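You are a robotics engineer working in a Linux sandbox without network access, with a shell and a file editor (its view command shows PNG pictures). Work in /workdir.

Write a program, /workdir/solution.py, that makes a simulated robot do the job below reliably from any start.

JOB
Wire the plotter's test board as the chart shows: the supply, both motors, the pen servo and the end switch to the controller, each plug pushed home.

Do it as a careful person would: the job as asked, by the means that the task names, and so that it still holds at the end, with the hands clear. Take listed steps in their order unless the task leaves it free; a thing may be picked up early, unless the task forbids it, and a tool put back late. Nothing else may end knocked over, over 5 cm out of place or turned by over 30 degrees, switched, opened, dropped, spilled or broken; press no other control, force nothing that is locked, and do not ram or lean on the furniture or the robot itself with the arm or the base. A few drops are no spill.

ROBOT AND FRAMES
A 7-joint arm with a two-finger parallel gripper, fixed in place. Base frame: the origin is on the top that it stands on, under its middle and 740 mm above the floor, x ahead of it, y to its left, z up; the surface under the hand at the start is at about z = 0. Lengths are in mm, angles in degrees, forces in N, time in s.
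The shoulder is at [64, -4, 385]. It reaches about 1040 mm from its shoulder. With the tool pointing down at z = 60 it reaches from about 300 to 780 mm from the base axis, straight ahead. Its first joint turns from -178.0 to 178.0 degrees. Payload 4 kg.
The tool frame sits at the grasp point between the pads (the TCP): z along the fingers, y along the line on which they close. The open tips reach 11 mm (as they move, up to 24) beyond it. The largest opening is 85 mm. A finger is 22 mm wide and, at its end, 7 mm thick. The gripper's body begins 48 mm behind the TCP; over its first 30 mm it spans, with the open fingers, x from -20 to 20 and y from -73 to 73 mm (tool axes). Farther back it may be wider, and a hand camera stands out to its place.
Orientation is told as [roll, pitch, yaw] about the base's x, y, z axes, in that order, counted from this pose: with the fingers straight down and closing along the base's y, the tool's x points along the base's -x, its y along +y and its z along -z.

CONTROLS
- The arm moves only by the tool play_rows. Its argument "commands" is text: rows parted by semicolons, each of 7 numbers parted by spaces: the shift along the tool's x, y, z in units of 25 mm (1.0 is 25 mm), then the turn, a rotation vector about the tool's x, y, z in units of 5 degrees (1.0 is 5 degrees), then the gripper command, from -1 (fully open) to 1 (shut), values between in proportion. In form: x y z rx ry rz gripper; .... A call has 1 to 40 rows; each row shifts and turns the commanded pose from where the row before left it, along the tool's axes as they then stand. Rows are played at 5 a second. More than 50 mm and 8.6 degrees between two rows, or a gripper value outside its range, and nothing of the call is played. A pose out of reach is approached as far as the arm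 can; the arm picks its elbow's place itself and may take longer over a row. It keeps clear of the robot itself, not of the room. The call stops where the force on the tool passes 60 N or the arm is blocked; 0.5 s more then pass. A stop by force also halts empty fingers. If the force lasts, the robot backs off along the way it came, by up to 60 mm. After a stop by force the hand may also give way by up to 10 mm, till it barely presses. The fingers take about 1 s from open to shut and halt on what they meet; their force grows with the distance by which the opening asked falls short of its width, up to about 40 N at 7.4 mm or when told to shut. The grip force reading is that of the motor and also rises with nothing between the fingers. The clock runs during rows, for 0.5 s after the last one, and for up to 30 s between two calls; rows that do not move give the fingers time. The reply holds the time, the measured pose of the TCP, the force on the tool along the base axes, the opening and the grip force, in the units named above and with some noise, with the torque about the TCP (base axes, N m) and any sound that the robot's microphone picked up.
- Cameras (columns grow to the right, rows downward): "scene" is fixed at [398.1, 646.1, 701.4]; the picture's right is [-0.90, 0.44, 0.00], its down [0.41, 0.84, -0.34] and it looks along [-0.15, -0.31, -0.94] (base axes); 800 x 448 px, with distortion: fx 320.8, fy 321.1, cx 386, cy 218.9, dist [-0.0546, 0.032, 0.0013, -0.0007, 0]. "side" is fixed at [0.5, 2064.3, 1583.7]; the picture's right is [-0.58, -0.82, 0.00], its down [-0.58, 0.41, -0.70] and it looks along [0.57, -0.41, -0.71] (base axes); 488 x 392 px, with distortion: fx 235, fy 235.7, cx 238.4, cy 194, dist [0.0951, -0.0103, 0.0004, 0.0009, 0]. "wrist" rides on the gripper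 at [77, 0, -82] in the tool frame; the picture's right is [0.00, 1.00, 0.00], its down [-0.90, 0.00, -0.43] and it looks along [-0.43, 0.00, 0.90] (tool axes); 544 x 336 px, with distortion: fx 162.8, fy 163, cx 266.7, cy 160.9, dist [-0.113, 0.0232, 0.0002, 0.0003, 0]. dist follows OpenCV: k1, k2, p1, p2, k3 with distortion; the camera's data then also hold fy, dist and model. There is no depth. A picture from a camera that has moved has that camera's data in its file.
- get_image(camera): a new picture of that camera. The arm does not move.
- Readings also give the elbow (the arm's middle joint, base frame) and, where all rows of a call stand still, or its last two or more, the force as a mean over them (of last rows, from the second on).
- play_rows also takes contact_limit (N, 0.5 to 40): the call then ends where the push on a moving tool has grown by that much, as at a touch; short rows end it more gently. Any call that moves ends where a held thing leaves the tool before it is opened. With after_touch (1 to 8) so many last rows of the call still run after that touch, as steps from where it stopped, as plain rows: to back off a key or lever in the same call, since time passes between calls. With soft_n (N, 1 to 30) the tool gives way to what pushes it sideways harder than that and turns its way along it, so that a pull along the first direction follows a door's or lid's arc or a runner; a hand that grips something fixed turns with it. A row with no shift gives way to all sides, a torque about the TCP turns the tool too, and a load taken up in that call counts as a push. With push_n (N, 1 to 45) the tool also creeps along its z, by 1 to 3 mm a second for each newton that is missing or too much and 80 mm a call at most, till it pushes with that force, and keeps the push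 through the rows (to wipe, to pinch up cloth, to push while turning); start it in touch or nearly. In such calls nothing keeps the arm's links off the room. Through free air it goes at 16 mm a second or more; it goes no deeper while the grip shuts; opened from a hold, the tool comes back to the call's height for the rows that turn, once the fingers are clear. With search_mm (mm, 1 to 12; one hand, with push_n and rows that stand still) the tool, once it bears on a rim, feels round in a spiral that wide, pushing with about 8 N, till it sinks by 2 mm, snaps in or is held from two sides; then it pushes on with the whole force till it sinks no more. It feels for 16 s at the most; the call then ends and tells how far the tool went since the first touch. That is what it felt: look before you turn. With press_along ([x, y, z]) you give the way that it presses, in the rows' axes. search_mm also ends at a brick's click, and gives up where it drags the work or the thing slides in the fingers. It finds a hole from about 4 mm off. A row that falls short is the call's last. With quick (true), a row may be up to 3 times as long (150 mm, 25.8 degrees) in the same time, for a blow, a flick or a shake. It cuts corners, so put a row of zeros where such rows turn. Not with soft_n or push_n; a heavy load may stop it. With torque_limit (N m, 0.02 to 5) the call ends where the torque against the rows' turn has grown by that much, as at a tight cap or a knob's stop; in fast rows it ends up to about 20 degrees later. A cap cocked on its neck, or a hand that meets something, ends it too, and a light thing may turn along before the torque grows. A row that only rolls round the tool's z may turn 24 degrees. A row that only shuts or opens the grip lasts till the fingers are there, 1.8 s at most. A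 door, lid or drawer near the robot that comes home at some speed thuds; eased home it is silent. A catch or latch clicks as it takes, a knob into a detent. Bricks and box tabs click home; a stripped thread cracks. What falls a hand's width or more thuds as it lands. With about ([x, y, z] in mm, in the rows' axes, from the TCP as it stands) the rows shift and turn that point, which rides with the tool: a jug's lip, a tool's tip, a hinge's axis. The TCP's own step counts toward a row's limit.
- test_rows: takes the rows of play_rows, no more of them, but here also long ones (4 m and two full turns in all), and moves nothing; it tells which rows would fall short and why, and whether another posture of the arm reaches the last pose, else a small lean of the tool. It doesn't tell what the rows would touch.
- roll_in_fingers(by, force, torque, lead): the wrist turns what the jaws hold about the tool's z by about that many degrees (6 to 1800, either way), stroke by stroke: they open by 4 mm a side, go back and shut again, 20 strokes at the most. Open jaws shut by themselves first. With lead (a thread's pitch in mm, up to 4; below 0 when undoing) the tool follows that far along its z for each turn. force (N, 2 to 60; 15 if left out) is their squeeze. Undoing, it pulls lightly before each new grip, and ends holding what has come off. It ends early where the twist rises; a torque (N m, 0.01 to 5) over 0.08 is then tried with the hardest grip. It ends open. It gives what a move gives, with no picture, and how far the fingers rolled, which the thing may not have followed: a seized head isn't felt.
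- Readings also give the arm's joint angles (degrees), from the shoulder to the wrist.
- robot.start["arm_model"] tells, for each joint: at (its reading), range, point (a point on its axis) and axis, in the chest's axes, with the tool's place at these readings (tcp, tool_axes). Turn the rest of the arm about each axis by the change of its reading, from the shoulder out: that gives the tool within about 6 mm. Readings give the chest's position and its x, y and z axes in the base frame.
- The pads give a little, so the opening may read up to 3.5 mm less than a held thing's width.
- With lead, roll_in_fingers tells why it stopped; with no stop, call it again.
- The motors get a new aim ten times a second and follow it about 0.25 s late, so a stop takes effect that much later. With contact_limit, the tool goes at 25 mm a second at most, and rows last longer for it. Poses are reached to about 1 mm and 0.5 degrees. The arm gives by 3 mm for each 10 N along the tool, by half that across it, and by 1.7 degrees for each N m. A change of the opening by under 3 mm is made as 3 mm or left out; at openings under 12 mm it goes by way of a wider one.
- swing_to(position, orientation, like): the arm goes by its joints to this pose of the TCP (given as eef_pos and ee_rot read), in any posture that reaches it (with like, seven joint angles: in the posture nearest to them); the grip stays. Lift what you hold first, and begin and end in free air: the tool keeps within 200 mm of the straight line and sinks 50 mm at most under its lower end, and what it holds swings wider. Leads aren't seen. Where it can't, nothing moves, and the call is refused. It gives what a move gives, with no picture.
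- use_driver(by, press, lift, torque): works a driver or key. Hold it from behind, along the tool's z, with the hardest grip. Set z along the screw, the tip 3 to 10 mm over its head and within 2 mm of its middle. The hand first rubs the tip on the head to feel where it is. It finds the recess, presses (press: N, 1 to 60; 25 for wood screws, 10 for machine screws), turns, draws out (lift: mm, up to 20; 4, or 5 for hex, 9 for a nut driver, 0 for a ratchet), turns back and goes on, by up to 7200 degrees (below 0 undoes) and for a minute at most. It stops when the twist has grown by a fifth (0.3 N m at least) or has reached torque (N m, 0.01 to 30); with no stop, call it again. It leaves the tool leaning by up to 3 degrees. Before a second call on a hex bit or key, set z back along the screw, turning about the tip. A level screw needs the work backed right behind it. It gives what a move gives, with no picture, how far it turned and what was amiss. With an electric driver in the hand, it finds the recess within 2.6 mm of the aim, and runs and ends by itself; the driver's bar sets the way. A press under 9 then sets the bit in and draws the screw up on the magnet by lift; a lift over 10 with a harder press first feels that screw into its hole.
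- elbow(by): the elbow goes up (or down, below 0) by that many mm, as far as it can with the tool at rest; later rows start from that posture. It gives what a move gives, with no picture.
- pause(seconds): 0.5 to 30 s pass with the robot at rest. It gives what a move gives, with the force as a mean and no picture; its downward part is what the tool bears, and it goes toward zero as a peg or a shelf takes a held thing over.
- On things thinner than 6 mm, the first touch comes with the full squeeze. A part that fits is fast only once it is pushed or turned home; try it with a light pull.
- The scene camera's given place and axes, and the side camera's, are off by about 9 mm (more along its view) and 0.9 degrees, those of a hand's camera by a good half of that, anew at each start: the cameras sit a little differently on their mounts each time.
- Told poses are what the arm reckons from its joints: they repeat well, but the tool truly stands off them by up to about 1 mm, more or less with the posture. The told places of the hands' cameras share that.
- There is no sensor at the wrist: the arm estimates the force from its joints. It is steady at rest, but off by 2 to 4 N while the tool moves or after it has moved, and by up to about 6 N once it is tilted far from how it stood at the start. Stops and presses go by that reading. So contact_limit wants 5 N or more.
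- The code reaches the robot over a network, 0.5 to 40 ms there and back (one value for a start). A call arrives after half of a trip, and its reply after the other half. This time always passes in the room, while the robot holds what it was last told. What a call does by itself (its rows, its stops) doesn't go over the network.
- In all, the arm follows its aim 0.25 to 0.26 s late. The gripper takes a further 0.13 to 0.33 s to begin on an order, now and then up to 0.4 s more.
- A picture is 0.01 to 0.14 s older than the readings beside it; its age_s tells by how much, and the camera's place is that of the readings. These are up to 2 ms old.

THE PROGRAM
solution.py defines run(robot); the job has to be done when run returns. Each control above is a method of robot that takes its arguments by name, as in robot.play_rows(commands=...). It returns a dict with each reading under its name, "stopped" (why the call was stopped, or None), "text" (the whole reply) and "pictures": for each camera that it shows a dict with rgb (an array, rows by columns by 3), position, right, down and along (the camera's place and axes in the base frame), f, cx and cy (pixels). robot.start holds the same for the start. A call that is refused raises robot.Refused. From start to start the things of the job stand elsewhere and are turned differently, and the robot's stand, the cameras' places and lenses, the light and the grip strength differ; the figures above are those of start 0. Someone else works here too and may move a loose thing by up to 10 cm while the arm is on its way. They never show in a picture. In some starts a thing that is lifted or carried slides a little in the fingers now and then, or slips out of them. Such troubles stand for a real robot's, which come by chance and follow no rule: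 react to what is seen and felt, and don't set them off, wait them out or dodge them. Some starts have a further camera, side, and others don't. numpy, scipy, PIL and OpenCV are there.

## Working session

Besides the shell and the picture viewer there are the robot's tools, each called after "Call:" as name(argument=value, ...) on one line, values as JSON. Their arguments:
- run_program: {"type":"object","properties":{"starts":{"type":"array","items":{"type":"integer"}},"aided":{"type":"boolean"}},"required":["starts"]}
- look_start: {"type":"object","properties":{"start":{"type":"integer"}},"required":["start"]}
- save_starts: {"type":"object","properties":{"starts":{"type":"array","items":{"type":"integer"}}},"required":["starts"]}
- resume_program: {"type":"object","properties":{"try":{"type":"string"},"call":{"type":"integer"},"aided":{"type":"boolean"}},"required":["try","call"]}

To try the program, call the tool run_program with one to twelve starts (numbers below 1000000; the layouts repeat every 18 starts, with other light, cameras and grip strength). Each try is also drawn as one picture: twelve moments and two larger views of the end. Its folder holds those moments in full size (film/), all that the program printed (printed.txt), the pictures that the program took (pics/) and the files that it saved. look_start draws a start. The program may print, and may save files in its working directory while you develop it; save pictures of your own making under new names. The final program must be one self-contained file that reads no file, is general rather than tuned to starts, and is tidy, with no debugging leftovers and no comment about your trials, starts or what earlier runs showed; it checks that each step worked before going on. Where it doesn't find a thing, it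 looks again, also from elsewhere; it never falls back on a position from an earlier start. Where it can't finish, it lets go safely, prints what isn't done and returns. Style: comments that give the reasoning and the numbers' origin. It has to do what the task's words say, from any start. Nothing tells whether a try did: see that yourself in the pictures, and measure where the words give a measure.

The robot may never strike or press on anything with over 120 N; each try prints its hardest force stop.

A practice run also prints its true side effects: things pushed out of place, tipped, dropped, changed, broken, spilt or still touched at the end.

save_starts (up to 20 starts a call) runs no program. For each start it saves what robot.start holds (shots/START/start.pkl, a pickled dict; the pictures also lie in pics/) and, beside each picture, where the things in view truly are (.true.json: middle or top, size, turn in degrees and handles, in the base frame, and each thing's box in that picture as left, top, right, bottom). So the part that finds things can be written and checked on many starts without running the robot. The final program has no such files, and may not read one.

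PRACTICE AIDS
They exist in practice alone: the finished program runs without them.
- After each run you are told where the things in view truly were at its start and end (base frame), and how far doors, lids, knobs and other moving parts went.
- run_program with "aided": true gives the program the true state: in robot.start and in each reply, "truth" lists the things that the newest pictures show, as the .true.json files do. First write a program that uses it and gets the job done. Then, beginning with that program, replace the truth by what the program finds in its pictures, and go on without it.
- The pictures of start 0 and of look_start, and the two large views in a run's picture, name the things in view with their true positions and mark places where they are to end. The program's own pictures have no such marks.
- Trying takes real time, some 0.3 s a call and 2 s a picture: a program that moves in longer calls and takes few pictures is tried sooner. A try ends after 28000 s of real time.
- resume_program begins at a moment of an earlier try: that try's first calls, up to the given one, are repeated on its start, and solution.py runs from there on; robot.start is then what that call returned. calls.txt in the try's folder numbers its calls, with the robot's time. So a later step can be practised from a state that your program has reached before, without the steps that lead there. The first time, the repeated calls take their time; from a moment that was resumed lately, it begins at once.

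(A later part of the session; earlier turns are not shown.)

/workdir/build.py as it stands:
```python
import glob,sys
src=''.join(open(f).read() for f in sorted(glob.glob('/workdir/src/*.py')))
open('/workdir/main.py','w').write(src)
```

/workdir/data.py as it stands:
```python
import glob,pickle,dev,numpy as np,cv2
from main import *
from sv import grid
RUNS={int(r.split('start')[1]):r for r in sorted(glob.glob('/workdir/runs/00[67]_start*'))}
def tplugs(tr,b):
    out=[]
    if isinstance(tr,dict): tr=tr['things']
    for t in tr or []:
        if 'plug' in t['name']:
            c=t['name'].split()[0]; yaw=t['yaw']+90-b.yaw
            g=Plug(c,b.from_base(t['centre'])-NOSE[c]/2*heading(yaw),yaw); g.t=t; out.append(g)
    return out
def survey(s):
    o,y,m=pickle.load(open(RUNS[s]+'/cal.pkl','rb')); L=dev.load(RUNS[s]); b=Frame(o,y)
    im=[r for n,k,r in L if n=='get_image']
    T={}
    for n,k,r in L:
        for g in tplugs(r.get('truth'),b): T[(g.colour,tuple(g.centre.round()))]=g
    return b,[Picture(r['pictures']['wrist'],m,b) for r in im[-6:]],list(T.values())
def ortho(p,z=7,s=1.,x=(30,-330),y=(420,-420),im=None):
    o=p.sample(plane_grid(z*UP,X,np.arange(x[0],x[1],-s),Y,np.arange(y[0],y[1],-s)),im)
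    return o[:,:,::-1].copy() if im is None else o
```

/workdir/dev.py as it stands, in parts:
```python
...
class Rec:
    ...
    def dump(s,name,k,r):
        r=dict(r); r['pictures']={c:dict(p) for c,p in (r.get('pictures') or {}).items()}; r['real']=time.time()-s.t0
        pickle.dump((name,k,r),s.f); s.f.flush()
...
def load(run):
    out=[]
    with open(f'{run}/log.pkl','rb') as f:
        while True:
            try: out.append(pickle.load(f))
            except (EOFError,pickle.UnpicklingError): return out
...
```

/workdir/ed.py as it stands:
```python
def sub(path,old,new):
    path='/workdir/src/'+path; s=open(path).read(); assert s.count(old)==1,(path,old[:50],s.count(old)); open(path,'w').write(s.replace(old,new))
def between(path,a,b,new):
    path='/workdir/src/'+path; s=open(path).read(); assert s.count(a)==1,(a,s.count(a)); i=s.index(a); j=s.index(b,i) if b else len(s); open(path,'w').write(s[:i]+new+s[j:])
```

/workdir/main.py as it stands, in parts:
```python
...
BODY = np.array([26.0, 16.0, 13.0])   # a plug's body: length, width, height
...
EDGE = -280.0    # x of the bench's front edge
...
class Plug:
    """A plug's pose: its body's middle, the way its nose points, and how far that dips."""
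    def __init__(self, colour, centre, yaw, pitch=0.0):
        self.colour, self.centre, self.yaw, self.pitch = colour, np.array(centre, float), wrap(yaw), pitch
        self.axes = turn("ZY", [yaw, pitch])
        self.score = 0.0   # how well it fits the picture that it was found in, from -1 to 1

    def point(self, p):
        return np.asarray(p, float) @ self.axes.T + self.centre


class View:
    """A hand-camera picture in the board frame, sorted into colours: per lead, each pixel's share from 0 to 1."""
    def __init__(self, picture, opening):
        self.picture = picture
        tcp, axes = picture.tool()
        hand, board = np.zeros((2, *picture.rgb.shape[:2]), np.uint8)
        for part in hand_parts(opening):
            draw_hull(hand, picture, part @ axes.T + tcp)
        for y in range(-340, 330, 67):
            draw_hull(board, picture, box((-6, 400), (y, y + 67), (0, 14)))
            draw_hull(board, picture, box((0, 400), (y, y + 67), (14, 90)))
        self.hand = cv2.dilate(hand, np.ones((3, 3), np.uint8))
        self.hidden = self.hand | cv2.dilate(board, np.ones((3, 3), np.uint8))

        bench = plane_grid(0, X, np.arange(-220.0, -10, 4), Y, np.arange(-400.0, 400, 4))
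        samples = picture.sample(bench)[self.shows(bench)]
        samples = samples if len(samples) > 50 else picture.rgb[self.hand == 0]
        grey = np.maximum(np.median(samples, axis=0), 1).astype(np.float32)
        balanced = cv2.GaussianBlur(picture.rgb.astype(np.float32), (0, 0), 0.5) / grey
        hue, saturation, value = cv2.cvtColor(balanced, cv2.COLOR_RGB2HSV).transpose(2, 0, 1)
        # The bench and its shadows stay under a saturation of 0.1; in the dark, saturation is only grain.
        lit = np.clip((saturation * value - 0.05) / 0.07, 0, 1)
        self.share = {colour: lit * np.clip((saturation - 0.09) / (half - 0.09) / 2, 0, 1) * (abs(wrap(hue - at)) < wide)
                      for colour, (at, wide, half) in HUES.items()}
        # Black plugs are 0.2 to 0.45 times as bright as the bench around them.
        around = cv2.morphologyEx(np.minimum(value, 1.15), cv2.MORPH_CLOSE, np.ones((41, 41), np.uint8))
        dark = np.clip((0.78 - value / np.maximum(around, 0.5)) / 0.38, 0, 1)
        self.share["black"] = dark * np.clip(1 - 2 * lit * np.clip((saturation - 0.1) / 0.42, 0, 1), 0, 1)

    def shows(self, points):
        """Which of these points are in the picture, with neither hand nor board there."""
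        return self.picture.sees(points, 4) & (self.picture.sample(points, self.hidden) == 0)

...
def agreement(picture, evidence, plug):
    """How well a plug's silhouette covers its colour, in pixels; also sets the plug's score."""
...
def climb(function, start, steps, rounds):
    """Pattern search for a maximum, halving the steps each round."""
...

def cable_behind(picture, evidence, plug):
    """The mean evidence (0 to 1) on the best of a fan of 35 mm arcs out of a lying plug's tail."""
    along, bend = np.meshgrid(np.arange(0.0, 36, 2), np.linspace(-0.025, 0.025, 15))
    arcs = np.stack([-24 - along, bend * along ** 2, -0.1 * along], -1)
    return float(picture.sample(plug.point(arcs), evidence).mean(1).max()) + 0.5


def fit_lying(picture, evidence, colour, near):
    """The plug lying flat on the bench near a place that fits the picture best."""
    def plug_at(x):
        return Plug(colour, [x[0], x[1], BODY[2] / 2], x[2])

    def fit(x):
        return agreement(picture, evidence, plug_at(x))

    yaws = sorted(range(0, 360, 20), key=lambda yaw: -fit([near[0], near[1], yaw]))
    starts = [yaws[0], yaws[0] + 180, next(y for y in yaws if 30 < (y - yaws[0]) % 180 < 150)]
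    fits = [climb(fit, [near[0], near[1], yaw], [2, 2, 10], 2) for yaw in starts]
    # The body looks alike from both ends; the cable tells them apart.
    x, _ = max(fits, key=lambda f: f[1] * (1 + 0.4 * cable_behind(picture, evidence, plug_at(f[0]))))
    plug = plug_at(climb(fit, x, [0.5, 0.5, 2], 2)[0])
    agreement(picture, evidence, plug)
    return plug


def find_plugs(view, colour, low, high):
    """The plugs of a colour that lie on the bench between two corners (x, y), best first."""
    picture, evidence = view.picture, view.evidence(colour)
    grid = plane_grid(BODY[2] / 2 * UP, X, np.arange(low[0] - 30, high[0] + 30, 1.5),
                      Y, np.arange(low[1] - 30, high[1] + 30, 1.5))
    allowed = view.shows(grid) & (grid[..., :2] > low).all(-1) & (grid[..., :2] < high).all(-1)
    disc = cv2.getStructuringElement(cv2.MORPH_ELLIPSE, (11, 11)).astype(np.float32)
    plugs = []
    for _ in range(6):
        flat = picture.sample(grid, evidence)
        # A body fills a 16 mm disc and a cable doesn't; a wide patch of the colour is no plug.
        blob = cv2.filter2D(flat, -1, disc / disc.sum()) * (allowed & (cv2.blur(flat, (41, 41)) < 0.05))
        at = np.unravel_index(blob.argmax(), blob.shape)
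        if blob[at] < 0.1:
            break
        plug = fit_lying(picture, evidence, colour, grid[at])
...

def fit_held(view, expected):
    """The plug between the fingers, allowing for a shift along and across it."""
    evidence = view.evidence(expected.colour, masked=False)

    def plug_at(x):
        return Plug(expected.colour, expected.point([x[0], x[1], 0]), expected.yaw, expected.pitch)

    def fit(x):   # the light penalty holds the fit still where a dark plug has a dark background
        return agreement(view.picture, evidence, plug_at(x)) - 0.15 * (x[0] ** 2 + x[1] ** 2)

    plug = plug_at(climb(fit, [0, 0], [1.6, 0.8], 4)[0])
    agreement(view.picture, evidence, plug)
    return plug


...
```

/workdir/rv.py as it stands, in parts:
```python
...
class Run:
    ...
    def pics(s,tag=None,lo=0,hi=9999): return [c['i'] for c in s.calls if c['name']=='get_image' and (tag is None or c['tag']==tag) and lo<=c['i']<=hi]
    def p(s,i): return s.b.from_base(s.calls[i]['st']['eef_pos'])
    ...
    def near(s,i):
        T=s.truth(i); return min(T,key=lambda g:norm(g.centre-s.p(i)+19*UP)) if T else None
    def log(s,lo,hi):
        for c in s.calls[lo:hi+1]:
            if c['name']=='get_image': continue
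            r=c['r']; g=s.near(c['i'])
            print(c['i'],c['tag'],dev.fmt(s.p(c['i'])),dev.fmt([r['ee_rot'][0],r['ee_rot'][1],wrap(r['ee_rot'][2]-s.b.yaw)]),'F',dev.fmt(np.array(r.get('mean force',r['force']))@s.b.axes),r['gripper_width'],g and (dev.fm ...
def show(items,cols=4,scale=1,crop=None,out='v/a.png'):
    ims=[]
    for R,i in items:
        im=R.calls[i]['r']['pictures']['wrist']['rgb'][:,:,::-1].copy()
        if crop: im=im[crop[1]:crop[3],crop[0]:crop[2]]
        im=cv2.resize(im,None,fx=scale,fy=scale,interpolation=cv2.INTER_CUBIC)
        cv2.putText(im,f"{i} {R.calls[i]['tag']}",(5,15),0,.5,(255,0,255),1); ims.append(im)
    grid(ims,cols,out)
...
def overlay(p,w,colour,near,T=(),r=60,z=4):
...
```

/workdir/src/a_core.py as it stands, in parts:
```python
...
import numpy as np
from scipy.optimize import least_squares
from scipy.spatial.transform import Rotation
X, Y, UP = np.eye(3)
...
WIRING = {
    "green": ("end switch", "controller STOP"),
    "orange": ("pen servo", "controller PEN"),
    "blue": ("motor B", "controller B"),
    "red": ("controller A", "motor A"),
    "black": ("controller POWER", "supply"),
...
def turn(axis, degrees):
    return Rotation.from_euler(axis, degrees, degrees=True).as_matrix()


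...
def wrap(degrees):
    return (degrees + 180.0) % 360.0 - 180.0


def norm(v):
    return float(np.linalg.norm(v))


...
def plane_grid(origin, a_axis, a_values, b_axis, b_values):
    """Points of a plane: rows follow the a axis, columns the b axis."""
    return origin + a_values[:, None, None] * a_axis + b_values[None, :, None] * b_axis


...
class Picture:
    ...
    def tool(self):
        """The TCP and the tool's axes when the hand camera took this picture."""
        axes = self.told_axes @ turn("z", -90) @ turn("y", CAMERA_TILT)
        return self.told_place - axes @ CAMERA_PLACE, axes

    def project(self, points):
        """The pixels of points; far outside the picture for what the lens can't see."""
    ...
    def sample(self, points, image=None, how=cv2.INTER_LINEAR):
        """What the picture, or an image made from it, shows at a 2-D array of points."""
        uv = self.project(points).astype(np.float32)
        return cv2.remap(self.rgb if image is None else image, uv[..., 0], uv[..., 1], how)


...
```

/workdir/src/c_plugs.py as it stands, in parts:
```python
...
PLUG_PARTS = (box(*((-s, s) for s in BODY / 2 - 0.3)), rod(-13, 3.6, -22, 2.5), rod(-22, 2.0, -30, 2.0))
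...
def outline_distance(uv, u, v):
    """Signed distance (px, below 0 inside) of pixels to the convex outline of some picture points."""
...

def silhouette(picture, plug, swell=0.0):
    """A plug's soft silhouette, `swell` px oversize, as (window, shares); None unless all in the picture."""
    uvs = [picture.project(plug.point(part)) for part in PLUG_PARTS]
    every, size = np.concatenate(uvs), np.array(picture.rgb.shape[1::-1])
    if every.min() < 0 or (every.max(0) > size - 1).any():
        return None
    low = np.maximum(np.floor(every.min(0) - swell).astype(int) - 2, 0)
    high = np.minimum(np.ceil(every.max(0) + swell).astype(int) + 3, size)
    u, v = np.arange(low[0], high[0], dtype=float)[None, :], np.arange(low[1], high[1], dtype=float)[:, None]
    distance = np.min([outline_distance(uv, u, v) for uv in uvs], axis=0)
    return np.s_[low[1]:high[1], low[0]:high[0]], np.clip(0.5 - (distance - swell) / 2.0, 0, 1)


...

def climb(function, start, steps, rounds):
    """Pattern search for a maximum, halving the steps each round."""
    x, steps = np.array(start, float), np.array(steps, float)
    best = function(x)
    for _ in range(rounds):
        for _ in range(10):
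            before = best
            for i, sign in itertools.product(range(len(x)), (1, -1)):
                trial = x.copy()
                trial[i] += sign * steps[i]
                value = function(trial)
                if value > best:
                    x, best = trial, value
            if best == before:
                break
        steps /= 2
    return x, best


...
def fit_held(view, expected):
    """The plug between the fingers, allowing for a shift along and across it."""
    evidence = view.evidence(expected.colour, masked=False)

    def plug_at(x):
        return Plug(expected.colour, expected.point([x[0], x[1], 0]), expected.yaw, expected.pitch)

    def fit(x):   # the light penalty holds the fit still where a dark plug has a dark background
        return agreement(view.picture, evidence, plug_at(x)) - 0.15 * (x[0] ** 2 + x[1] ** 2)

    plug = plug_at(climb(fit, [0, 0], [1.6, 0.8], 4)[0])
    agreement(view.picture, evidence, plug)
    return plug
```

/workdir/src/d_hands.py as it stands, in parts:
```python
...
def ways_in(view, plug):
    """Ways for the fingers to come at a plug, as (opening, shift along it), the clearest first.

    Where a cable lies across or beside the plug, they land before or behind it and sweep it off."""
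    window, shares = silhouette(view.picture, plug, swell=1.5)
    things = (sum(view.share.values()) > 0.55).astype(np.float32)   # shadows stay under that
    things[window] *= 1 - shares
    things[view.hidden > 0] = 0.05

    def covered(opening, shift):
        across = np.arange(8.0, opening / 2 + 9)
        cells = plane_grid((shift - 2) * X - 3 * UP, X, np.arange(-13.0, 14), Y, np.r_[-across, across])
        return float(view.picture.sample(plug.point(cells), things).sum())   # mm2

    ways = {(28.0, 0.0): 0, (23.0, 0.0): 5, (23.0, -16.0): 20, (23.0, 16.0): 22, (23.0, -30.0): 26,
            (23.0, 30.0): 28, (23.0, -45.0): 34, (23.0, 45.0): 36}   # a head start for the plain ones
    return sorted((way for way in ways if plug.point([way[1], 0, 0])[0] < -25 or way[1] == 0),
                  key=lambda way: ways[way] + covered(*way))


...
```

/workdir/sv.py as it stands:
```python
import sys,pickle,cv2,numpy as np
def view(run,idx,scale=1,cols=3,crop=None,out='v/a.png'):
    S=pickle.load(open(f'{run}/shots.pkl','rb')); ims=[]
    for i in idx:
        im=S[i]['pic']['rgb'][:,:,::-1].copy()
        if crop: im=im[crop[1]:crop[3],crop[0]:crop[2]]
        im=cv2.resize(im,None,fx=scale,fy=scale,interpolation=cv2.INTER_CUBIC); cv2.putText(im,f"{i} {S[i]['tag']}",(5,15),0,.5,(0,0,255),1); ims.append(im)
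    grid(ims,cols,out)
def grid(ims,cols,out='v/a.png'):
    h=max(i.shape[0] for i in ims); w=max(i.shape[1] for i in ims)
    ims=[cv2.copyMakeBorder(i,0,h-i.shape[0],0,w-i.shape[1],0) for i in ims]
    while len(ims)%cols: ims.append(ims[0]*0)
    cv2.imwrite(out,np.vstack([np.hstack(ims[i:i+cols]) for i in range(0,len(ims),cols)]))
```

View /workdir/v/a.png

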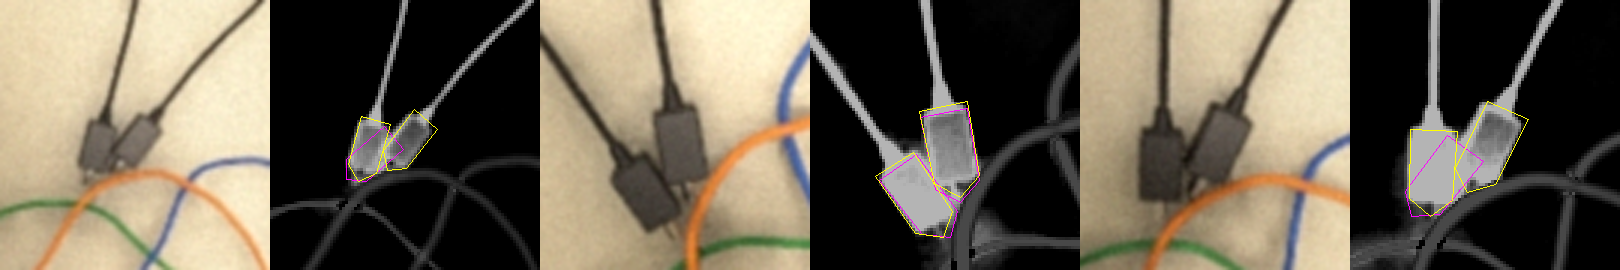

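```bash
cd /workdir && cp main.py old/main_012.py && cat > teval.py <<'EOF'
import sys,pickle,importlib,numpy as np,time,dev
from multiprocessing import Pool
import cv2; cv2.setNumThreads(1)
import main as M
from main import *
S=pickle.load(open(sys.argv[1],'rb')); cols=sys.argv[2].split(',') if sys.argv[2]!='all' else list(WIRING); every=int(sys.argv[3])
def one(k):
    d=S[k]; p=d['pic']; v=View(p,d['w']); out=[]; T=[g for g in d['T'] if g.centre[2]<20]
    if d['tag']=='__init__':
        side=np.sign(p.place[1]); lo,hi=sorted((-40*side,480*side)); low,high=np.array([EDGE,lo]),np.array([-5,hi]); cs=cols
    else:
        tcp,ax=p.tool(); aim=tcp+20*ax[:,0]+80*ax[:,2]
        if not T: return out
        g=min(T,key=lambda g:norm(g.centre[:2]-aim[:2])); low,high=g.centre[:2]-35,g.centre[:2]+35; cs=[c for c in cols if c==g.colour]
    for c in cs:
        G=[g for g in T if g.colour==c]
        if not G and sum(g.colour==c for g in d['T'])==2: continue
        F=find_plugs(v,c,low,high); used=set()
        for g in G:
            inside=(g.centre[:2]>low+8).all() and (g.centre[:2]<high-8).all() and v.shows(g.point([[[0,0,0],[13,0,0],[-22,0,0]]])).all()
            m=[f for f in F if norm(f.centre[:2]-g.centre[:2])<6 and abs(wrap(f.yaw-g.yaw))<15]; used|={id(f) for f in m}
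            if inside: out.append((k,c,'hit' if m else 'miss',g,m[0] if m else None))
        out+=[(k,c,'false',None,f) for f in F if id(f) not in used]
    return out
if __name__=='__main__':
    t=time.time(); idx=[k for k in range(len(S)) if (k//2)%every==0]
    with Pool(2) as P: R=sum(P.map(one,idx,8),[])
    pickle.dump(R,open('teval.pkl','wb'))
    for tag in('__init__','hover_over'):
        for c in cols:
            r=[x for x in R if x[1]==c and S[x[0]]['tag']==tag]; h=[x for x in r if x[2]=='hit']
            if not h: continue
            e=np.array([[*((x[4].centre-x[3].centre)@x[3].axes)[:2],wrap(x[4].yaw-x[3].yaw)] for x in h]); f=[x[4].score for x in r if x[2]=='false']
            print(tag,c,'hit',len(h),'miss',sum(x[2]=='miss' for x in r),'false',len(f),'err',e.mean(0).round(1),e.std(0).round(1),'score',np.percentile([x[4].score for x in h],[0,2,50]).round(2),'false',np.sort(f)[-4:].round(2))
    print(round(time.time()-t),'s')
EOF
cat > tshow.py <<'EOF'
from rv import *
import pickle
S=pickle.load(open(sys.argv[1],'rb')); R=[x for x in pickle.load(open('teval.pkl','rb')) if x[2] in sys.argv[2]]; ims=[]; seen=[]
for k,c,kind,g,f in R:
    d=S[k]; at=(g or f).centre
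    if any(r==d['run'] and t==d['tag'] and norm(a-at)<12 for r,t,a in seen): continue
    seen.append((d['run'],d['tag'],at)); a,F=overlay(d['pic'],d['w'],c,at,[g for g in d['T'] if g.colour==c],r=33,z=3)
    cv2.putText(a[0],f"{d['run'][:3]}/{d['run'][9:]} {d['i']} {kind} {f.score if f else 0:.2f}",(2,12),0,.45,(255,0,255),1); ims+=a
print(len(ims)//2); o=2*int(sys.argv[3]) if len(sys.argv)>3 else 0; grid(ims[o:o+40],8)
EOF
python3 teval.py set1.pkl all 2
python3 - <<'EOF'
from ed import *
sub('c_plugs.py','''        # Black plugs are 0.2 to 0.45 times as bright as the bench around them.
        around = cv2.morphologyEx(np.minimum(value, 1.15), cv2.MORPH_CLOSE, np.ones((41, 41), np.uint8))
        dark = np.clip((0.78 - value / np.maximum(around, 0.5)) / 0.38, 0, 1)
''','''        # Black plugs are 0.2 to 0.6 times as bright as the bench around them (they are glossy), shadows over 0.7.
        light = balanced.mean(2)
        around = cv2.morphologyEx(np.minimum(light, 1.15), cv2.MORPH_CLOSE, np.ones((41, 41), np.uint8))
        dark = np.clip((0.76 - light / np.maximum(around, 0.5)) / 0.22, 0, 1)
''')
between('c_plugs.py','def cable_behind(','def fit_held(','''def cable_behind(picture, evidence, plug):
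    """How clearly (0 to 1) a thin line leaves a lying plug's tail, on the best of a fan of 32 mm arcs."""
    along, bend = np.meshgrid(np.arange(0.0, 33, 2), np.linspace(-0.025, 0.025, 15))
    middle, left, right = (picture.sample(plug.point(np.stack([-20 - along, bend * along ** 2 + aside, -0.1 * along], -1)),
                                          evidence) for aside in (0, -5.5, 5.5))
    return float((middle - np.maximum(np.maximum(left, right), 0) * 0.7).mean(1).max()) + 0.5


def plug_pattern(yaw, step):
    """A lying plug from above as weights: its body, its tail, and the bare bench beside that."""
    cells = np.arange(-33.0, 33.1, step)
    x, y, _ = (plane_grid(0, X, cells, Y, cells) @ turn("z", yaw)).transpose(2, 0, 1)
    tail = (x < -14) & (x > -32)
    pattern = ((abs(x) < 13) & (abs(y) < 8)) + tail * (2.0 * (abs(y) < 2.3) - 0.8 * (abs(abs(y) - 8) < 3))
    return (pattern / abs(pattern).sum()).astype(np.float32)


def fit_lying(picture, evidence, near):
    """The plug lying flat on the bench, close to a guess, that fits the picture best."""
    def plug_at(x):
        return Plug(near.colour, [x[0], x[1], BODY[2] / 2], x[2])

    plug = plug_at(climb(lambda x: agreement(picture, evidence, plug_at(x)),
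                         [*near.centre[:2], near.yaw], [1.2, 1.2, 5], 3)[0])
    agreement(picture, evidence, plug)
    plug.tail = cable_behind(picture, evidence, plug)
    return plug


def overlap(plug, other):
    """The share of a plug's body that lies within another's."""
    cells = plug.point(plane_grid(0, X, np.arange(-12.0, 13, 2), Y, np.arange(-7.0, 8, 2)))
    return float((abs((cells - other.centre) @ other.axes) < BODY / 2).all(-1).mean())


def find_plugs(view, colour, low, high):
    """The plugs of a colour that lie on the bench between two corners (x, y), best first."""
    picture, evidence, step = view.picture, view.evidence(colour), 1.5
    grid = plane_grid(BODY[2] / 2 * UP, X, np.arange(low[0] - 36, high[0] + 36, step),
                      Y, np.arange(low[1] - 36, high[1] + 36, step))
    flat = picture.sample(grid, evidence)
    # A wide patch of the colour is no plug.
    allowed = view.shows(grid) & (grid[..., :2] > low).all(-1) & (grid[..., :2] < high).all(-1)
    allowed &= cv2.blur(flat, (41, 41)) < 0.05
    yaws = np.arange(0.0, 360, 15)
    match = np.array([cv2.filter2D(flat, -1, plug_pattern(yaw, step)) * allowed for yaw in yaws])
    peaks = np.argwhere((match > 0.12) & (match == maximum_filter(match, (3, 7, 7), mode="wrap")))
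    peaks = sorted(peaks, key=lambda at: -match[tuple(at)])[:14]
    fits = [fit_lying(picture, evidence, Plug(colour, grid[i, j], yaws[k])) for k, i, j in peaks]
    # The body looks alike from both ends, and two that touch form one patch; the cables tell.
    plugs = []
    for plug in sorted(fits, key=lambda plug: -plug.merit):
        if plug.score > 0.35 and plug.merit > 0.45 and all(overlap(plug, other) < 0.25 for other in plugs):
            plugs.append(plug)
    return plugs


''')
sub('c_plugs.py','''        self.score = 0.0   # how well it fits the picture that it was found in, from -1 to 1
''','''        self.score = 0.0   # how well it fits the picture that it was found in, from -1 to 1
        self.tail = 0.0    # how clearly its cable showed there

    @property
    def merit(self):
        return 0.65 * self.score + 0.35 * self.tail
''')
sub('a_core.py','from scipy.optimize','from scipy.ndimage import maximum_filter\nfrom scipy.optimize')
EOF
python3 build.py; python3 teval.py set1.pkl all 2; python3 tshow.py set1.pkl miss,false
```

```text
__init__ green hit 149 miss 0 false 0 err [-0.5 -0.5  0. ] [0.9 0.8 1.8] score [0.58 0.59 0.71] false []
__init__ orange hit 187 miss 0 false 1 err [-0.9 -0.6 -0.6] [1.1 0.7 1.6] score [0.39 0.5  0.77] false [0.37]
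__init__ blue hit 152 miss 0 false 0 err [-1.  -0.7 -1.1] [0.8 0.5 0.8] score [0.45 0.61 0.78] false []
__init__ red hit 206 miss 0 false 0 err [-0.9 -0.2  0.7] [0.9 0.5 0.9] score [0.52 0.7  0.77] false []
__init__ black hit 201 miss 51 false 7 err [-0.5 -0.5 -0.3] [0.7 0.8 1.4] score [0.35 0.36 0.69] false [0.69 0.71 0.79 0.82]
hover_over green hit 19 miss 0 false 0 err [-0.3 -0.4 -0.1] [0.5 0.8 0.8] score [0.86 0.87 0.9 ] false []
hover_over orange hit 31 miss 0 false 0 err [-0.4 -0.2 -0.2] [1.  0.7 2. ] score [0.51 0.58 0.92] false []
hover_over blue hit 28 miss 0 false 0 err [-0.3 -0.  -0.2] [0.7 0.5 0.6] score [0.87 0.88 0.91] false []
hover_over red hit 9 miss 0 false 0 err [-0.5  0.  -0.3] [0.6 1.  0.8] score [0.86 0.87 0.91] false []
hover_over black hit 49 miss 6 false 3 err [ 0.4 -0.  -0.4] [1.  0.8 2. ] score [0.55 0.57 0.89] false [0.87 0.9  0.91]
115 s
Still running in the background as job /tmp/bash_jobs.1000/38cd65ba5714 (pid 3374).
```

View /workdir/v/a.png

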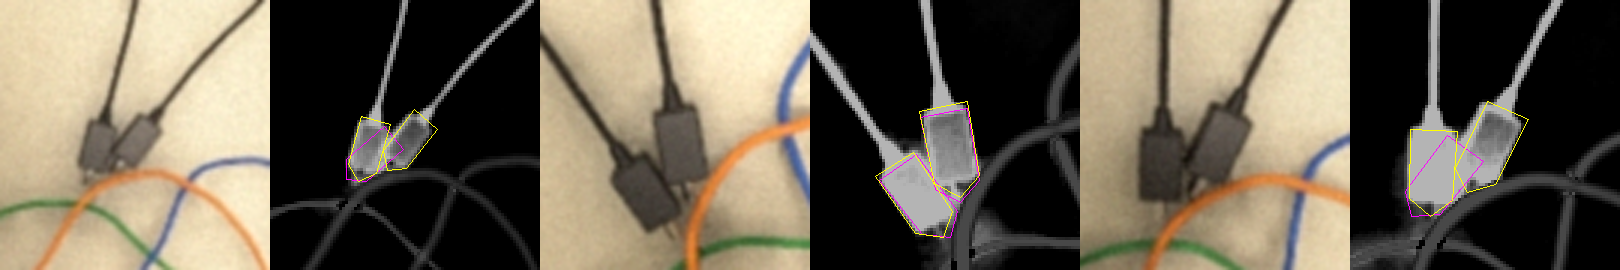

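```bash
tail -13 /tmp/bash_jobs.1000/38cd65ba5714/stdout; cat /tmp/bash_jobs.1000/38cd65ba5714/stderr
```

```text
115 s
__init__ green hit 149 miss 0 false 0 err [-0.5 -0.5  0. ] [0.9 0.8 1.8] score [0.6  0.61 0.72] false []
__init__ orange hit 184 miss 3 false 5 err [-0.9 -0.6 -0.5] [1.1 0.7 1.7] score [0.43 0.54 0.78] false [0.44 0.46 0.48 0.56]
__init__ blue hit 152 miss 0 false 0 err [-1.  -0.7 -1. ] [0.8 0.6 0.9] score [0.46 0.62 0.78] false []
__init__ red hit 206 miss 0 false 0 err [-0.9 -0.3  0.6] [1.  0.6 1.1] score [0.67 0.7  0.77] false []
__init__ black hit 244 miss 8 false 9 err [-0.3 -0.5 -0.2] [0.9 0.8 1.8] score [0.41 0.6  0.84] false [0.82 0.82 0.84 0.86]
hover_over green hit 19 miss 0 false 1 err [-0.4 -0.4 -0.2] [0.5 0.8 0.6] score [0.86 0.87 0.9 ] false [0.36]
hover_over orange hit 28 miss 3 false 3 err [-0.4 -0.3 -0.9] [1.  0.8 2.7] score [0.83 0.87 0.93] false [0.38 0.42 0.54]
hover_over blue hit 28 miss 0 false 0 err [-0.3 -0.  -0.4] [0.7 0.4 0.7] score [0.87 0.88 0.91] false []
hover_over red hit 9 miss 0 false 0 err [-0.4  0.1 -0.2] [0.6 1.  0.6] score [0.87 0.87 0.91] false []
hover_over black hit 51 miss 4 false 4 err [ 0.6 -0.  -0.1] [1.2 0.8 1.4] score [0.88 0.89 0.95] false [0.84 0.92 0.93 0.93]
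484 s
15
```

View /workdir/v/a.png

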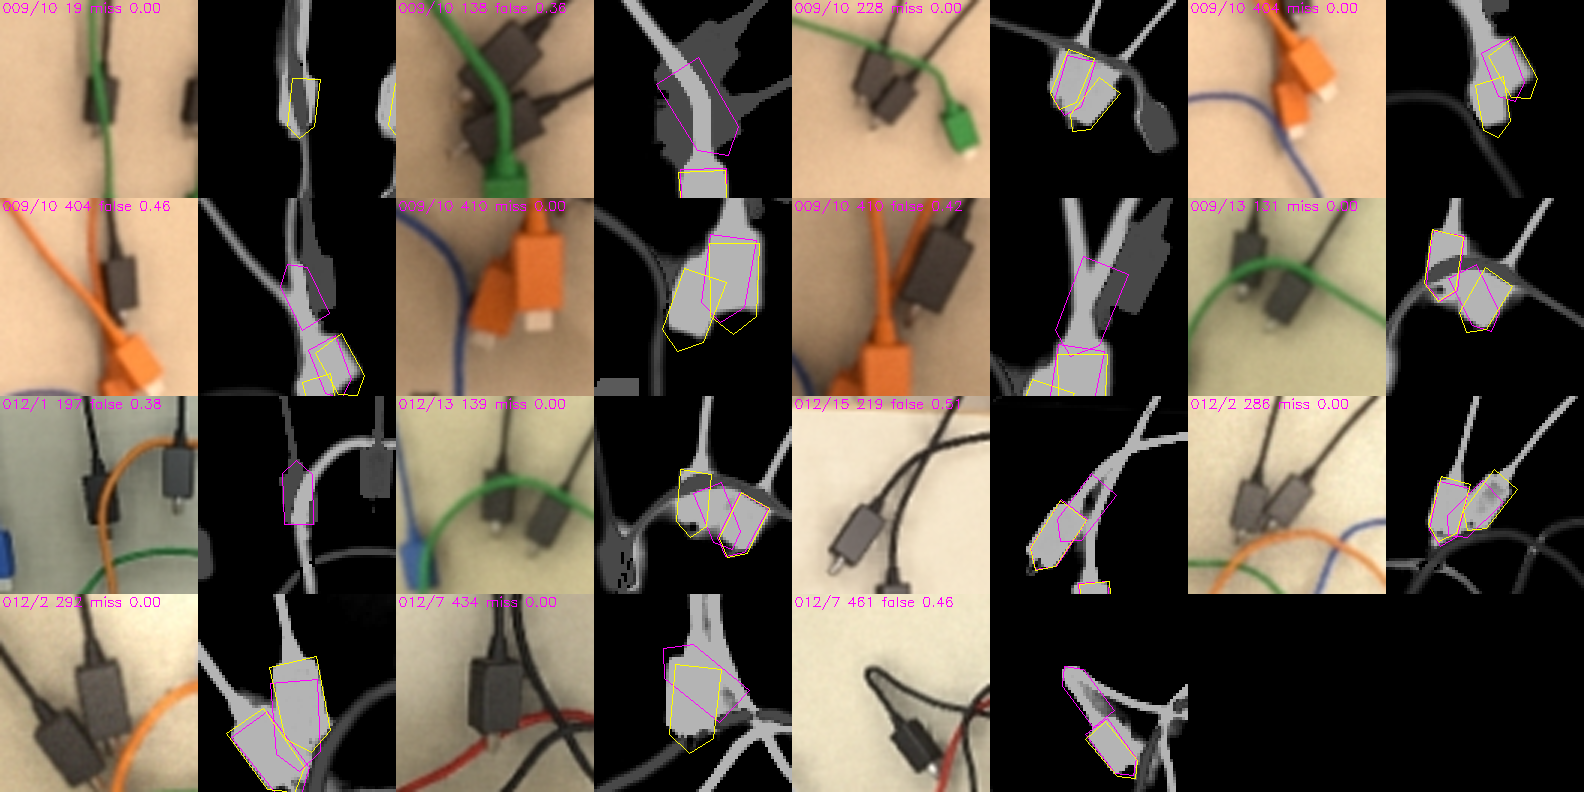

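```bash
cd /workdir && python3 - <<'EOF'
from ed import *
sub('c_plugs.py','''        dark = np.clip((0.76 - light / np.maximum(around, 0.5)) / 0.22, 0, 1)
        self.share["black"] = dark * np.clip(1 - 2 * lit * np.clip((saturation - 0.1) / 0.42, 0, 1), 0, 1)
''','''        dark = 1 - light / np.maximum(around, 0.5)
        plain = np.clip(1 - 2 * lit * np.clip((saturation - 0.1) / 0.42, 0, 1), 0, 1)
        # For finding edges, darkness is kept as it is: a shadow fades out, a plug ends at once.
        self.tone = {**self.share, "black": 1.6 * dark * plain}
        self.share["black"] = np.clip((dark - 0.24) / 0.22, 0, 1) * plain
''')
between('c_plugs.py','def silhouette(','def climb(','''def silhouette(picture, plug):
    """A window round a plug and its pixels' distances to the outline; None unless all of it is in the picture."""
    uvs = [picture.project(plug.point(part)) for part in PLUG_PARTS]
    every, size = np.concatenate(uvs), np.array(picture.rgb.shape[1::-1])
    if every.min() < 0 or (every.max(0) > size - 1).any():
        return None
    low = np.maximum(np.floor(every.min(0)).astype(int) - 4, 0)
    high = np.minimum(np.ceil(every.max(0)).astype(int) + 5, size)
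    u, v = np.arange(low[0], high[0], dtype=float)[None, :], np.arange(low[1], high[1], dtype=float)[:, None]
    return np.s_[low[1]:high[1], low[0]:high[0]], np.min([outline_distance(uv, u, v) for uv in uvs], axis=0)


def agreement(view, evidence, plug):
    """How well a plug's silhouette covers its colour and follows its edges; also sets the plug's score."""
    shown = silhouette(view.picture, plug)
    if shown is None:
        return -1e3
    window, distance = shown
    inside = np.clip(0.5 - distance / 2, 0, 1)
    plug.score = float(2 * (evidence[window] * inside).sum() / (inside.sum() + 1))
    band = np.exp(-(distance / 2) ** 2) * distance
    inner, outer = np.maximum(-band, 0), np.maximum(band, 0)
    tone = view.tone[plug.colour][window]
    plug.edge = float((tone * inner).sum() / (inner.sum() + 1) - (tone * outer).sum() / (outer.sum() + 1))
    return plug.score + 1.5 * plug.edge


''')
sub('c_plugs.py','''        self.score = 0.0   # how well it fits the picture that it was found in, from -1 to 1
        self.tail = 0.0    # how clearly its cable showed there
''','''        # In the picture where it was found: how well its colour filled it, and how clear its edge and its cable were.
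        self.score = self.edge = self.tail = 0.0
''')
sub('c_plugs.py','return 0.65 * self.score + 0.35 * self.tail','return 0.4 * self.score + 0.5 * self.edge + 0.25 * self.tail')
between('c_plugs.py','def fit_lying(','def overlap(','''def fit_lying(view, evidence, near):
    """The plug lying flat on the bench, close to a guess, that fits the picture best."""
    def plug_at(x):
        return Plug(near.colour, [x[0], x[1], BODY[2] / 2], x[2])

    plug = plug_at(climb(lambda x: agreement(view, evidence, plug_at(x)),
                         [*near.centre[:2], near.yaw], [1.4, 1.4, 6], 3)[0])
    agreement(view, evidence, plug)
    plug.tail = cable_behind(view.picture, evidence, plug)
    return plug


''')
between('c_plugs.py','    # A wide patch of the colour is no plug.','    # The body looks alike from','''    allowed = view.shows(grid) & (grid[..., :2] > low).all(-1) & (grid[..., :2] < high).all(-1)
    # A body fills a 13 mm square and a cable doesn't; a wide patch of the colour is no plug.
    allowed &= (cv2.blur(flat, (9, 9)) > 0.08) & (cv2.blur(flat, (41, 41)) < 0.05)
    yaws, fits = np.arange(0.0, 360, 15), []
    patches = label(allowed)[0]
    for number, (rows, columns) in list(enumerate(find_objects(patches), 1))[:12]:
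        window = np.s_[rows.start - 22:rows.stop + 22, columns.start - 22:columns.stop + 22]
        match = np.array([cv2.filter2D(flat[window], -1, plug_pattern(yaw, step)) for yaw in yaws])
        match *= patches[window] == number
        peaks = np.argwhere((match > max(0.1, 0.6 * match.max())) & (match == maximum_filter(match, (3, 7, 7), mode="wrap")))
        for k, i, j in sorted(peaks, key=lambda at: -match[tuple(at)])[:8]:
            fits.append(fit_lying(view, evidence, Plug(colour, grid[window][i, j], yaws[k])))
''')
sub('c_plugs.py','plug.score > 0.35 and plug.merit > 0.45','plug.score > 0.3 and plug.merit > 0.4')
sub('c_plugs.py','''agreement(view.picture, evidence, plug_at(x)) - 0.15 * (x[0] ** 2 + x[1] ** 2)''','''agreement(view, evidence, plug_at(x)) - 0.0004 * (x[0] ** 2 + x[1] ** 2)''')
sub('c_plugs.py','''    agreement(view.picture, evidence, plug)
''','''    agreement(view, evidence, plug)
''')
sub('d_hands.py','''    window, shares = silhouette(view.picture, plug, swell=1.5)
''','''    window, distance = silhouette(view.picture, plug)
''')
sub('d_hands.py','things[window] *= 1 - shares','things[window] *= distance > 2')
sub('a_core.py','import maximum_filter','import find_objects, label, maximum_filter')
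s=open('teval.py').read().replace('.score','.merit'); open('teval.py','w').write(s)
s=open('tshow.py').read().replace('.score','.merit'); open('tshow.py','w').write(s)
EOF
python3 build.py; python3 teval.py set1.pkl black,orange,green 2; python3 tshow.py set1.pkl miss,false
```

```text
__init__ black hit 249 miss 3 false 9 err [-0.3 -0.5 -0.3] [1.  0.7 1.3] score [0.56 0.66 0.9 ] false [0.67 0.71 0.74 0.77]
__init__ orange hit 184 miss 3 false 8 err [-0.7 -0.5 -0.2] [1.2 0.9 1.7] score [0.68 0.75 0.9 ] false [0.59 0.68 0.69 0.69]
__init__ green hit 149 miss 0 false 0 err [-0.3 -0.4  0.2] [0.8 0.8 2. ] score [0.75 0.76 0.9 ] false []
hover_over black hit 54 miss 1 false 1 err [ 0.7  0.  -0. ] [1.2 0.6 0.9] score [0.84 0.89 0.97] false [0.7]
hover_over orange hit 28 miss 3 false 1 err [0.  0.1 0.3] [1.2 1.  2. ] score [0.84 0.84 1.01] false [0.63]
hover_over green hit 19 miss 0 false 1 err [-0.1 -0.4 -0.2] [0.5 0.8 0.8] score [1.   1.01 1.05] false [0.55]
116 s
12
```

View /workdir/v/a.png

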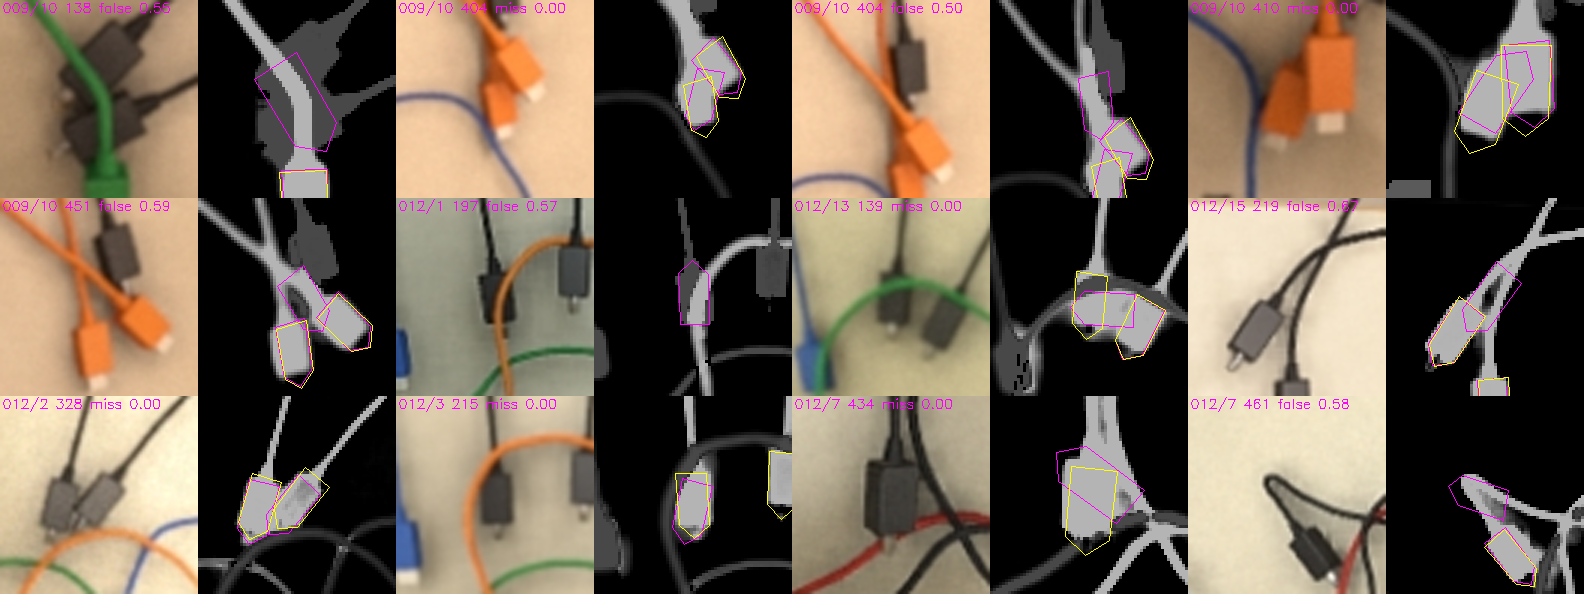

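```bash
cd /workdir && python3 -c "
from rv import *
import re
items=[]
for run,lo in (('012_start0',260),('012_start4',191),('012_start15',279),('012_start0',470)):
    R=Run(run); h=R.pics('hover_over',lo,lo+8)[-1]; items.append((R,h)); print(run); R.log(h+1,h+(9 if lo!=470 else 11))
items.append((Run('012_start0'),249)); items.append((Run('012_start0'),R.pics('hover_over',327,335)[-1]))
show(items,3,1.4,(100,20,440,260))
" | cut -c1-140; grep -E "^\[(19[1-9]|20[0-4]) " runs/012_start4/trace.txt | grep -E "pick|hover|touch"; grep -E "^\[(279|28[0-9]|29[0-2]) " runs/012_start15/trace.txt | grep -E "pick|hover|touch"
```

```text
012_start0
265 pick (-171.8,112.6,70.2) (0.3,-0.2,-39.7) F (0.5,1.2,0.6) 22.8 ('(-187.4,148.5,7.5)', 90, [0.0, 13.0], -60)  
266 touch_down (-171.2,112.5,39.6) (0.2,-0.2,-39.7) F (0.1,2.3,0.8) 22.8 ('(-187.4,148.5,7.5)', 90, [0.0, 13.0], -60)  
267 touch_down (-172.4,114.7,24.8) (-0.1,-0.1,-40.2) F (-0.3,1.2,4.9) 22.8 ('(-187.4,148.5,7.5)', 90, [0.0, 13.0], -60)  
268 touch_down (-172.4,114.7,24.9) (-0.2,-0.2,-40.2) F (-0.6,2.2,2.0) 22.8 ('(-187.4,148.5,7.5)', 90, [0.0, 13.0], -60)  
269 touch_down (-205.1,141.2,24.9) (0.2,0.2,-40.3) F (-0.9,1.4,2.1) 22.8 ('(-231.1,163.0,7.5)', 90, [0.0, 13.0], -49)  
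270 touch_down (-205.1,141.0,24.9) (0.1,0.2,-39.9) F (-0.6,1.3,1.2) 0.0 ('(-232.0,163.1,7.5)', 90, [0.0, 13.0], -50)  
271 touch_down (-205.1,141.0,24.9) (0.1,0.2,-39.9) F (-0.4,1.1,1.1) 22.8 ('(-232.0,163.1,7.5)', 90, [0.0, 13.0], -50)  
272 touch_down (-205.6,141.8,50.1) (0.2,0.3,-39.9) F (1.0,1.8,0.9) 22.8 ('(-232.0,163.1,7.5)', 90, [0.0, 13.0], -50)  
273 touch_down (-205.2,140.9,104.7) (0.1,0.2,-39.9) F (0.4,1.4,-0.6) 22.8 ('(-232.0,163.1,7.5)', 90, [0.0, 13.0], -50)  
012_start4
194 pick (-160.2,-143.5,70.2) (-0.1,-15.9,-78.0) F (0.1,0.2,-0.7) 23.2 ('(-165.3,-119.4,7.0)', 90, [0.0, 13.0], -76)  
195 touch_down (-159.3,-151.9,40.3) (-0.1,-15.9,-78.0) F (-0.2,0.4,-1.5) 23.2 ('(-188.0,-136.8,7.0)', 90, [0.0, 13.0], 1)  
196 touch_down (-158.0,-155.8,25.9) (-0.1,-15.8,-78.0) F (-1.3,0.9,1.8) 23.2 ('(-188.0,-136.8,7.0)', 90, [0.0, 13.0], 1)  
197 touch_down (-158.1,-156.0,27.0) (-0.1,-15.9,-78.0) F (-0.5,0.4,-1.3) 23.2 ('(-188.0,-136.8,7.0)', 90, [0.0, 13.0], 1)  
198 touch_down (-166.3,-111.9,27.3) (-0.1,-15.9,-78.0) F (0.6,-0.5,-1.5) 23.2 ('(-173.2,-81.8,7.0)', 90, [0.0, 13.0], -93)  
199 touch_down (-166.4,-111.8,27.3) (0.3,-16.2,-78.1) F (0.3,-0.4,-0.8) 0.0 ('(-173.2,-81.8,7.0)', 90, [0.0, 13.0], -93)  
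200 touch_down (-166.4,-111.9,27.3) (0.3,-16.2,-78.1) F (0.1,-0.3,-0.8) 22.8 ('(-173.2,-81.8,7.0)', 90, [0.0, 13.0], -93)  
201 touch_down (-168.1,-105.1,51.7) (0.3,-16.2,-78.1) F (-0.8,0.4,-0.4) 22.8 ('(-173.2,-81.8,7.0)', 90, [0.0, 13.0], -93)  
202 touch_down (-168.3,-104.7,105.5) (0.3,-16.1,-78.1) F (-0.6,-0.2,-1.4) 22.8 ('(-173.2,-81.8,7.0)', 90, [0.0, 13.0], -93)  
012_start15
282 pick (-163.3,198.2,73.8) (19.9,0.0,25.0) F (1.7,1.0,0.4) 32.6 ('(-171.3,219.8,7.4)', 90, [0.0, 13.0], 24)  
283 touch_down (-168.0,207.0,44.5) (19.9,0.0,25.0) F (0.2,0.6,0.6) 32.6 ('(-171.3,219.8,7.4)', 90, [0.0, 13.0], 24)  
284 touch_down (-170.2,213.0,29.6) (19.9,0.0,25.0) F (1.2,0.2,1.8) 32.6 ('(-171.3,219.8,7.4)', 90, [0.0, 13.0], 24)  
285 touch_down (-170.2,211.8,31.8) (19.9,0.0,25.0) F (1.0,1.6,0.9) 32.6 ('(-171.3,219.8,7.4)', 90, [0.0, 13.0], 24)  
286 touch_down (-170.3,211.6,31.8) (20.4,0.0,25.0) F (1.1,2.4,0.6) 32.6 ('(-171.3,219.8,7.4)', 90, [0.0, 13.0], 24)  
287 touch_down (-171.0,212.8,35.5) (20.8,0.0,25.0) F (0.8,1.7,3.1) 0.0 ('(-175.2,229.5,7.4)', 90, [0.0, 13.0], 29)  
288 touch_down (-169.9,211.1,31.5) (20.3,0.0,25.0) F (0.1,0.5,1.1) 31.8 ('(-175.2,229.5,7.4)', 90, [0.0, 13.0], 29)  
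289 touch_down (-166.2,203.5,54.2) (20.3,0.0,25.1) F (1.4,-0.8,0.9) 31.8 ('(-175.2,229.5,7.4)', 90, [0.0, 13.0], 29)  
290 touch_down (-166.6,203.7,105.5) (20.3,0.1,25.0) F (-0.8,-0.7,0.6) 31.8 ('(-175.2,229.5,7.4)', 90, [0.0, 13.0], 29)  
012_start0
473 pick (-57.0,141.7,71.2) (0.1,4.0,11.8) F (-0.0,2.4,0.4) 28.6 ('(-56.8,141.3,7.5)', 90, [0.0, 13.0], 12)  
474 touch_down (-59.4,141.6,39.4) (0.1,4.0,11.8) F (-0.3,1.9,1.6) 28.6 ('(-50.8,145.2,7.5)', 90, [0.0, 13.0], 13)  
475 touch_down (-59.4,141.2,25.1) (0.2,4.0,12.3) F (-0.2,0.6,3.5) 28.6 ('(-46.8,147.2,7.5)', 90, [0.0, 13.0], 13)  
476 touch_down (-59.6,141.3,26.3) (0.2,4.0,12.3) F (-0.5,1.1,0.6) 28.6 ('(-46.8,148.2,7.5)', 90, [0.0, 13.0], 13)  
477 touch_down (-59.3,140.0,25.7) (0.2,4.0,12.3) F (-0.3,1.1,0.8) 28.6 ('(-46.8,148.2,7.5)', 90, [0.0, 13.0], 13)  
478 touch_down (-59.7,140.1,26.0) (0.0,4.2,11.9) F (0.1,1.1,0.5) 16.0 ('(-43.8,143.2,7.5)', 90, [0.0, 13.0], 13)  
479 touch_down (-58.1,140.6,50.5) (0.0,4.3,11.9) F (0.3,2.0,-0.3) 16.0 ('(-42.8,144.2,31.5)', 90, [25.0, 38.0], 13)  
480 touch_down (-57.0,140.2,104.3) (-0.1,4.2,11.9) F (-0.4,1.0,-1.7) 16.0 ('(-41.8,143.2,85.5)', 90, [78.0, 91.0], 13)  
481 insert (-46.1,269.3,104.9) (2.9,4.1,-0.0) F (0.5,1.9,-0.7) 16.0 ('(-31.1,270.2,86.5)', 90, [79.0, 93.0], 1)  
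482 insert (-38.0,268.4,61.5) (2.8,4.1,-0.0) F (-1.0,0.7,-0.8) 16.0 ('(-22.1,269.2,42.5)', 90, [35.0, 49.0], 1)  
[193 290s] hover_over (0,-16,0) <green -166.0,-119.0 yaw-78 s0.89>
[197 296s] touch_down -0.1
[202 304s] pick (23.0,45.0) None w 22.8
[281 416s] hover_over (0,0,20) <red -171.5,219.8 yaw25 s0.86>
[285 421s] touch_down 0.4
[290 429s] pick (28.0,0.0) None w 31.8
```

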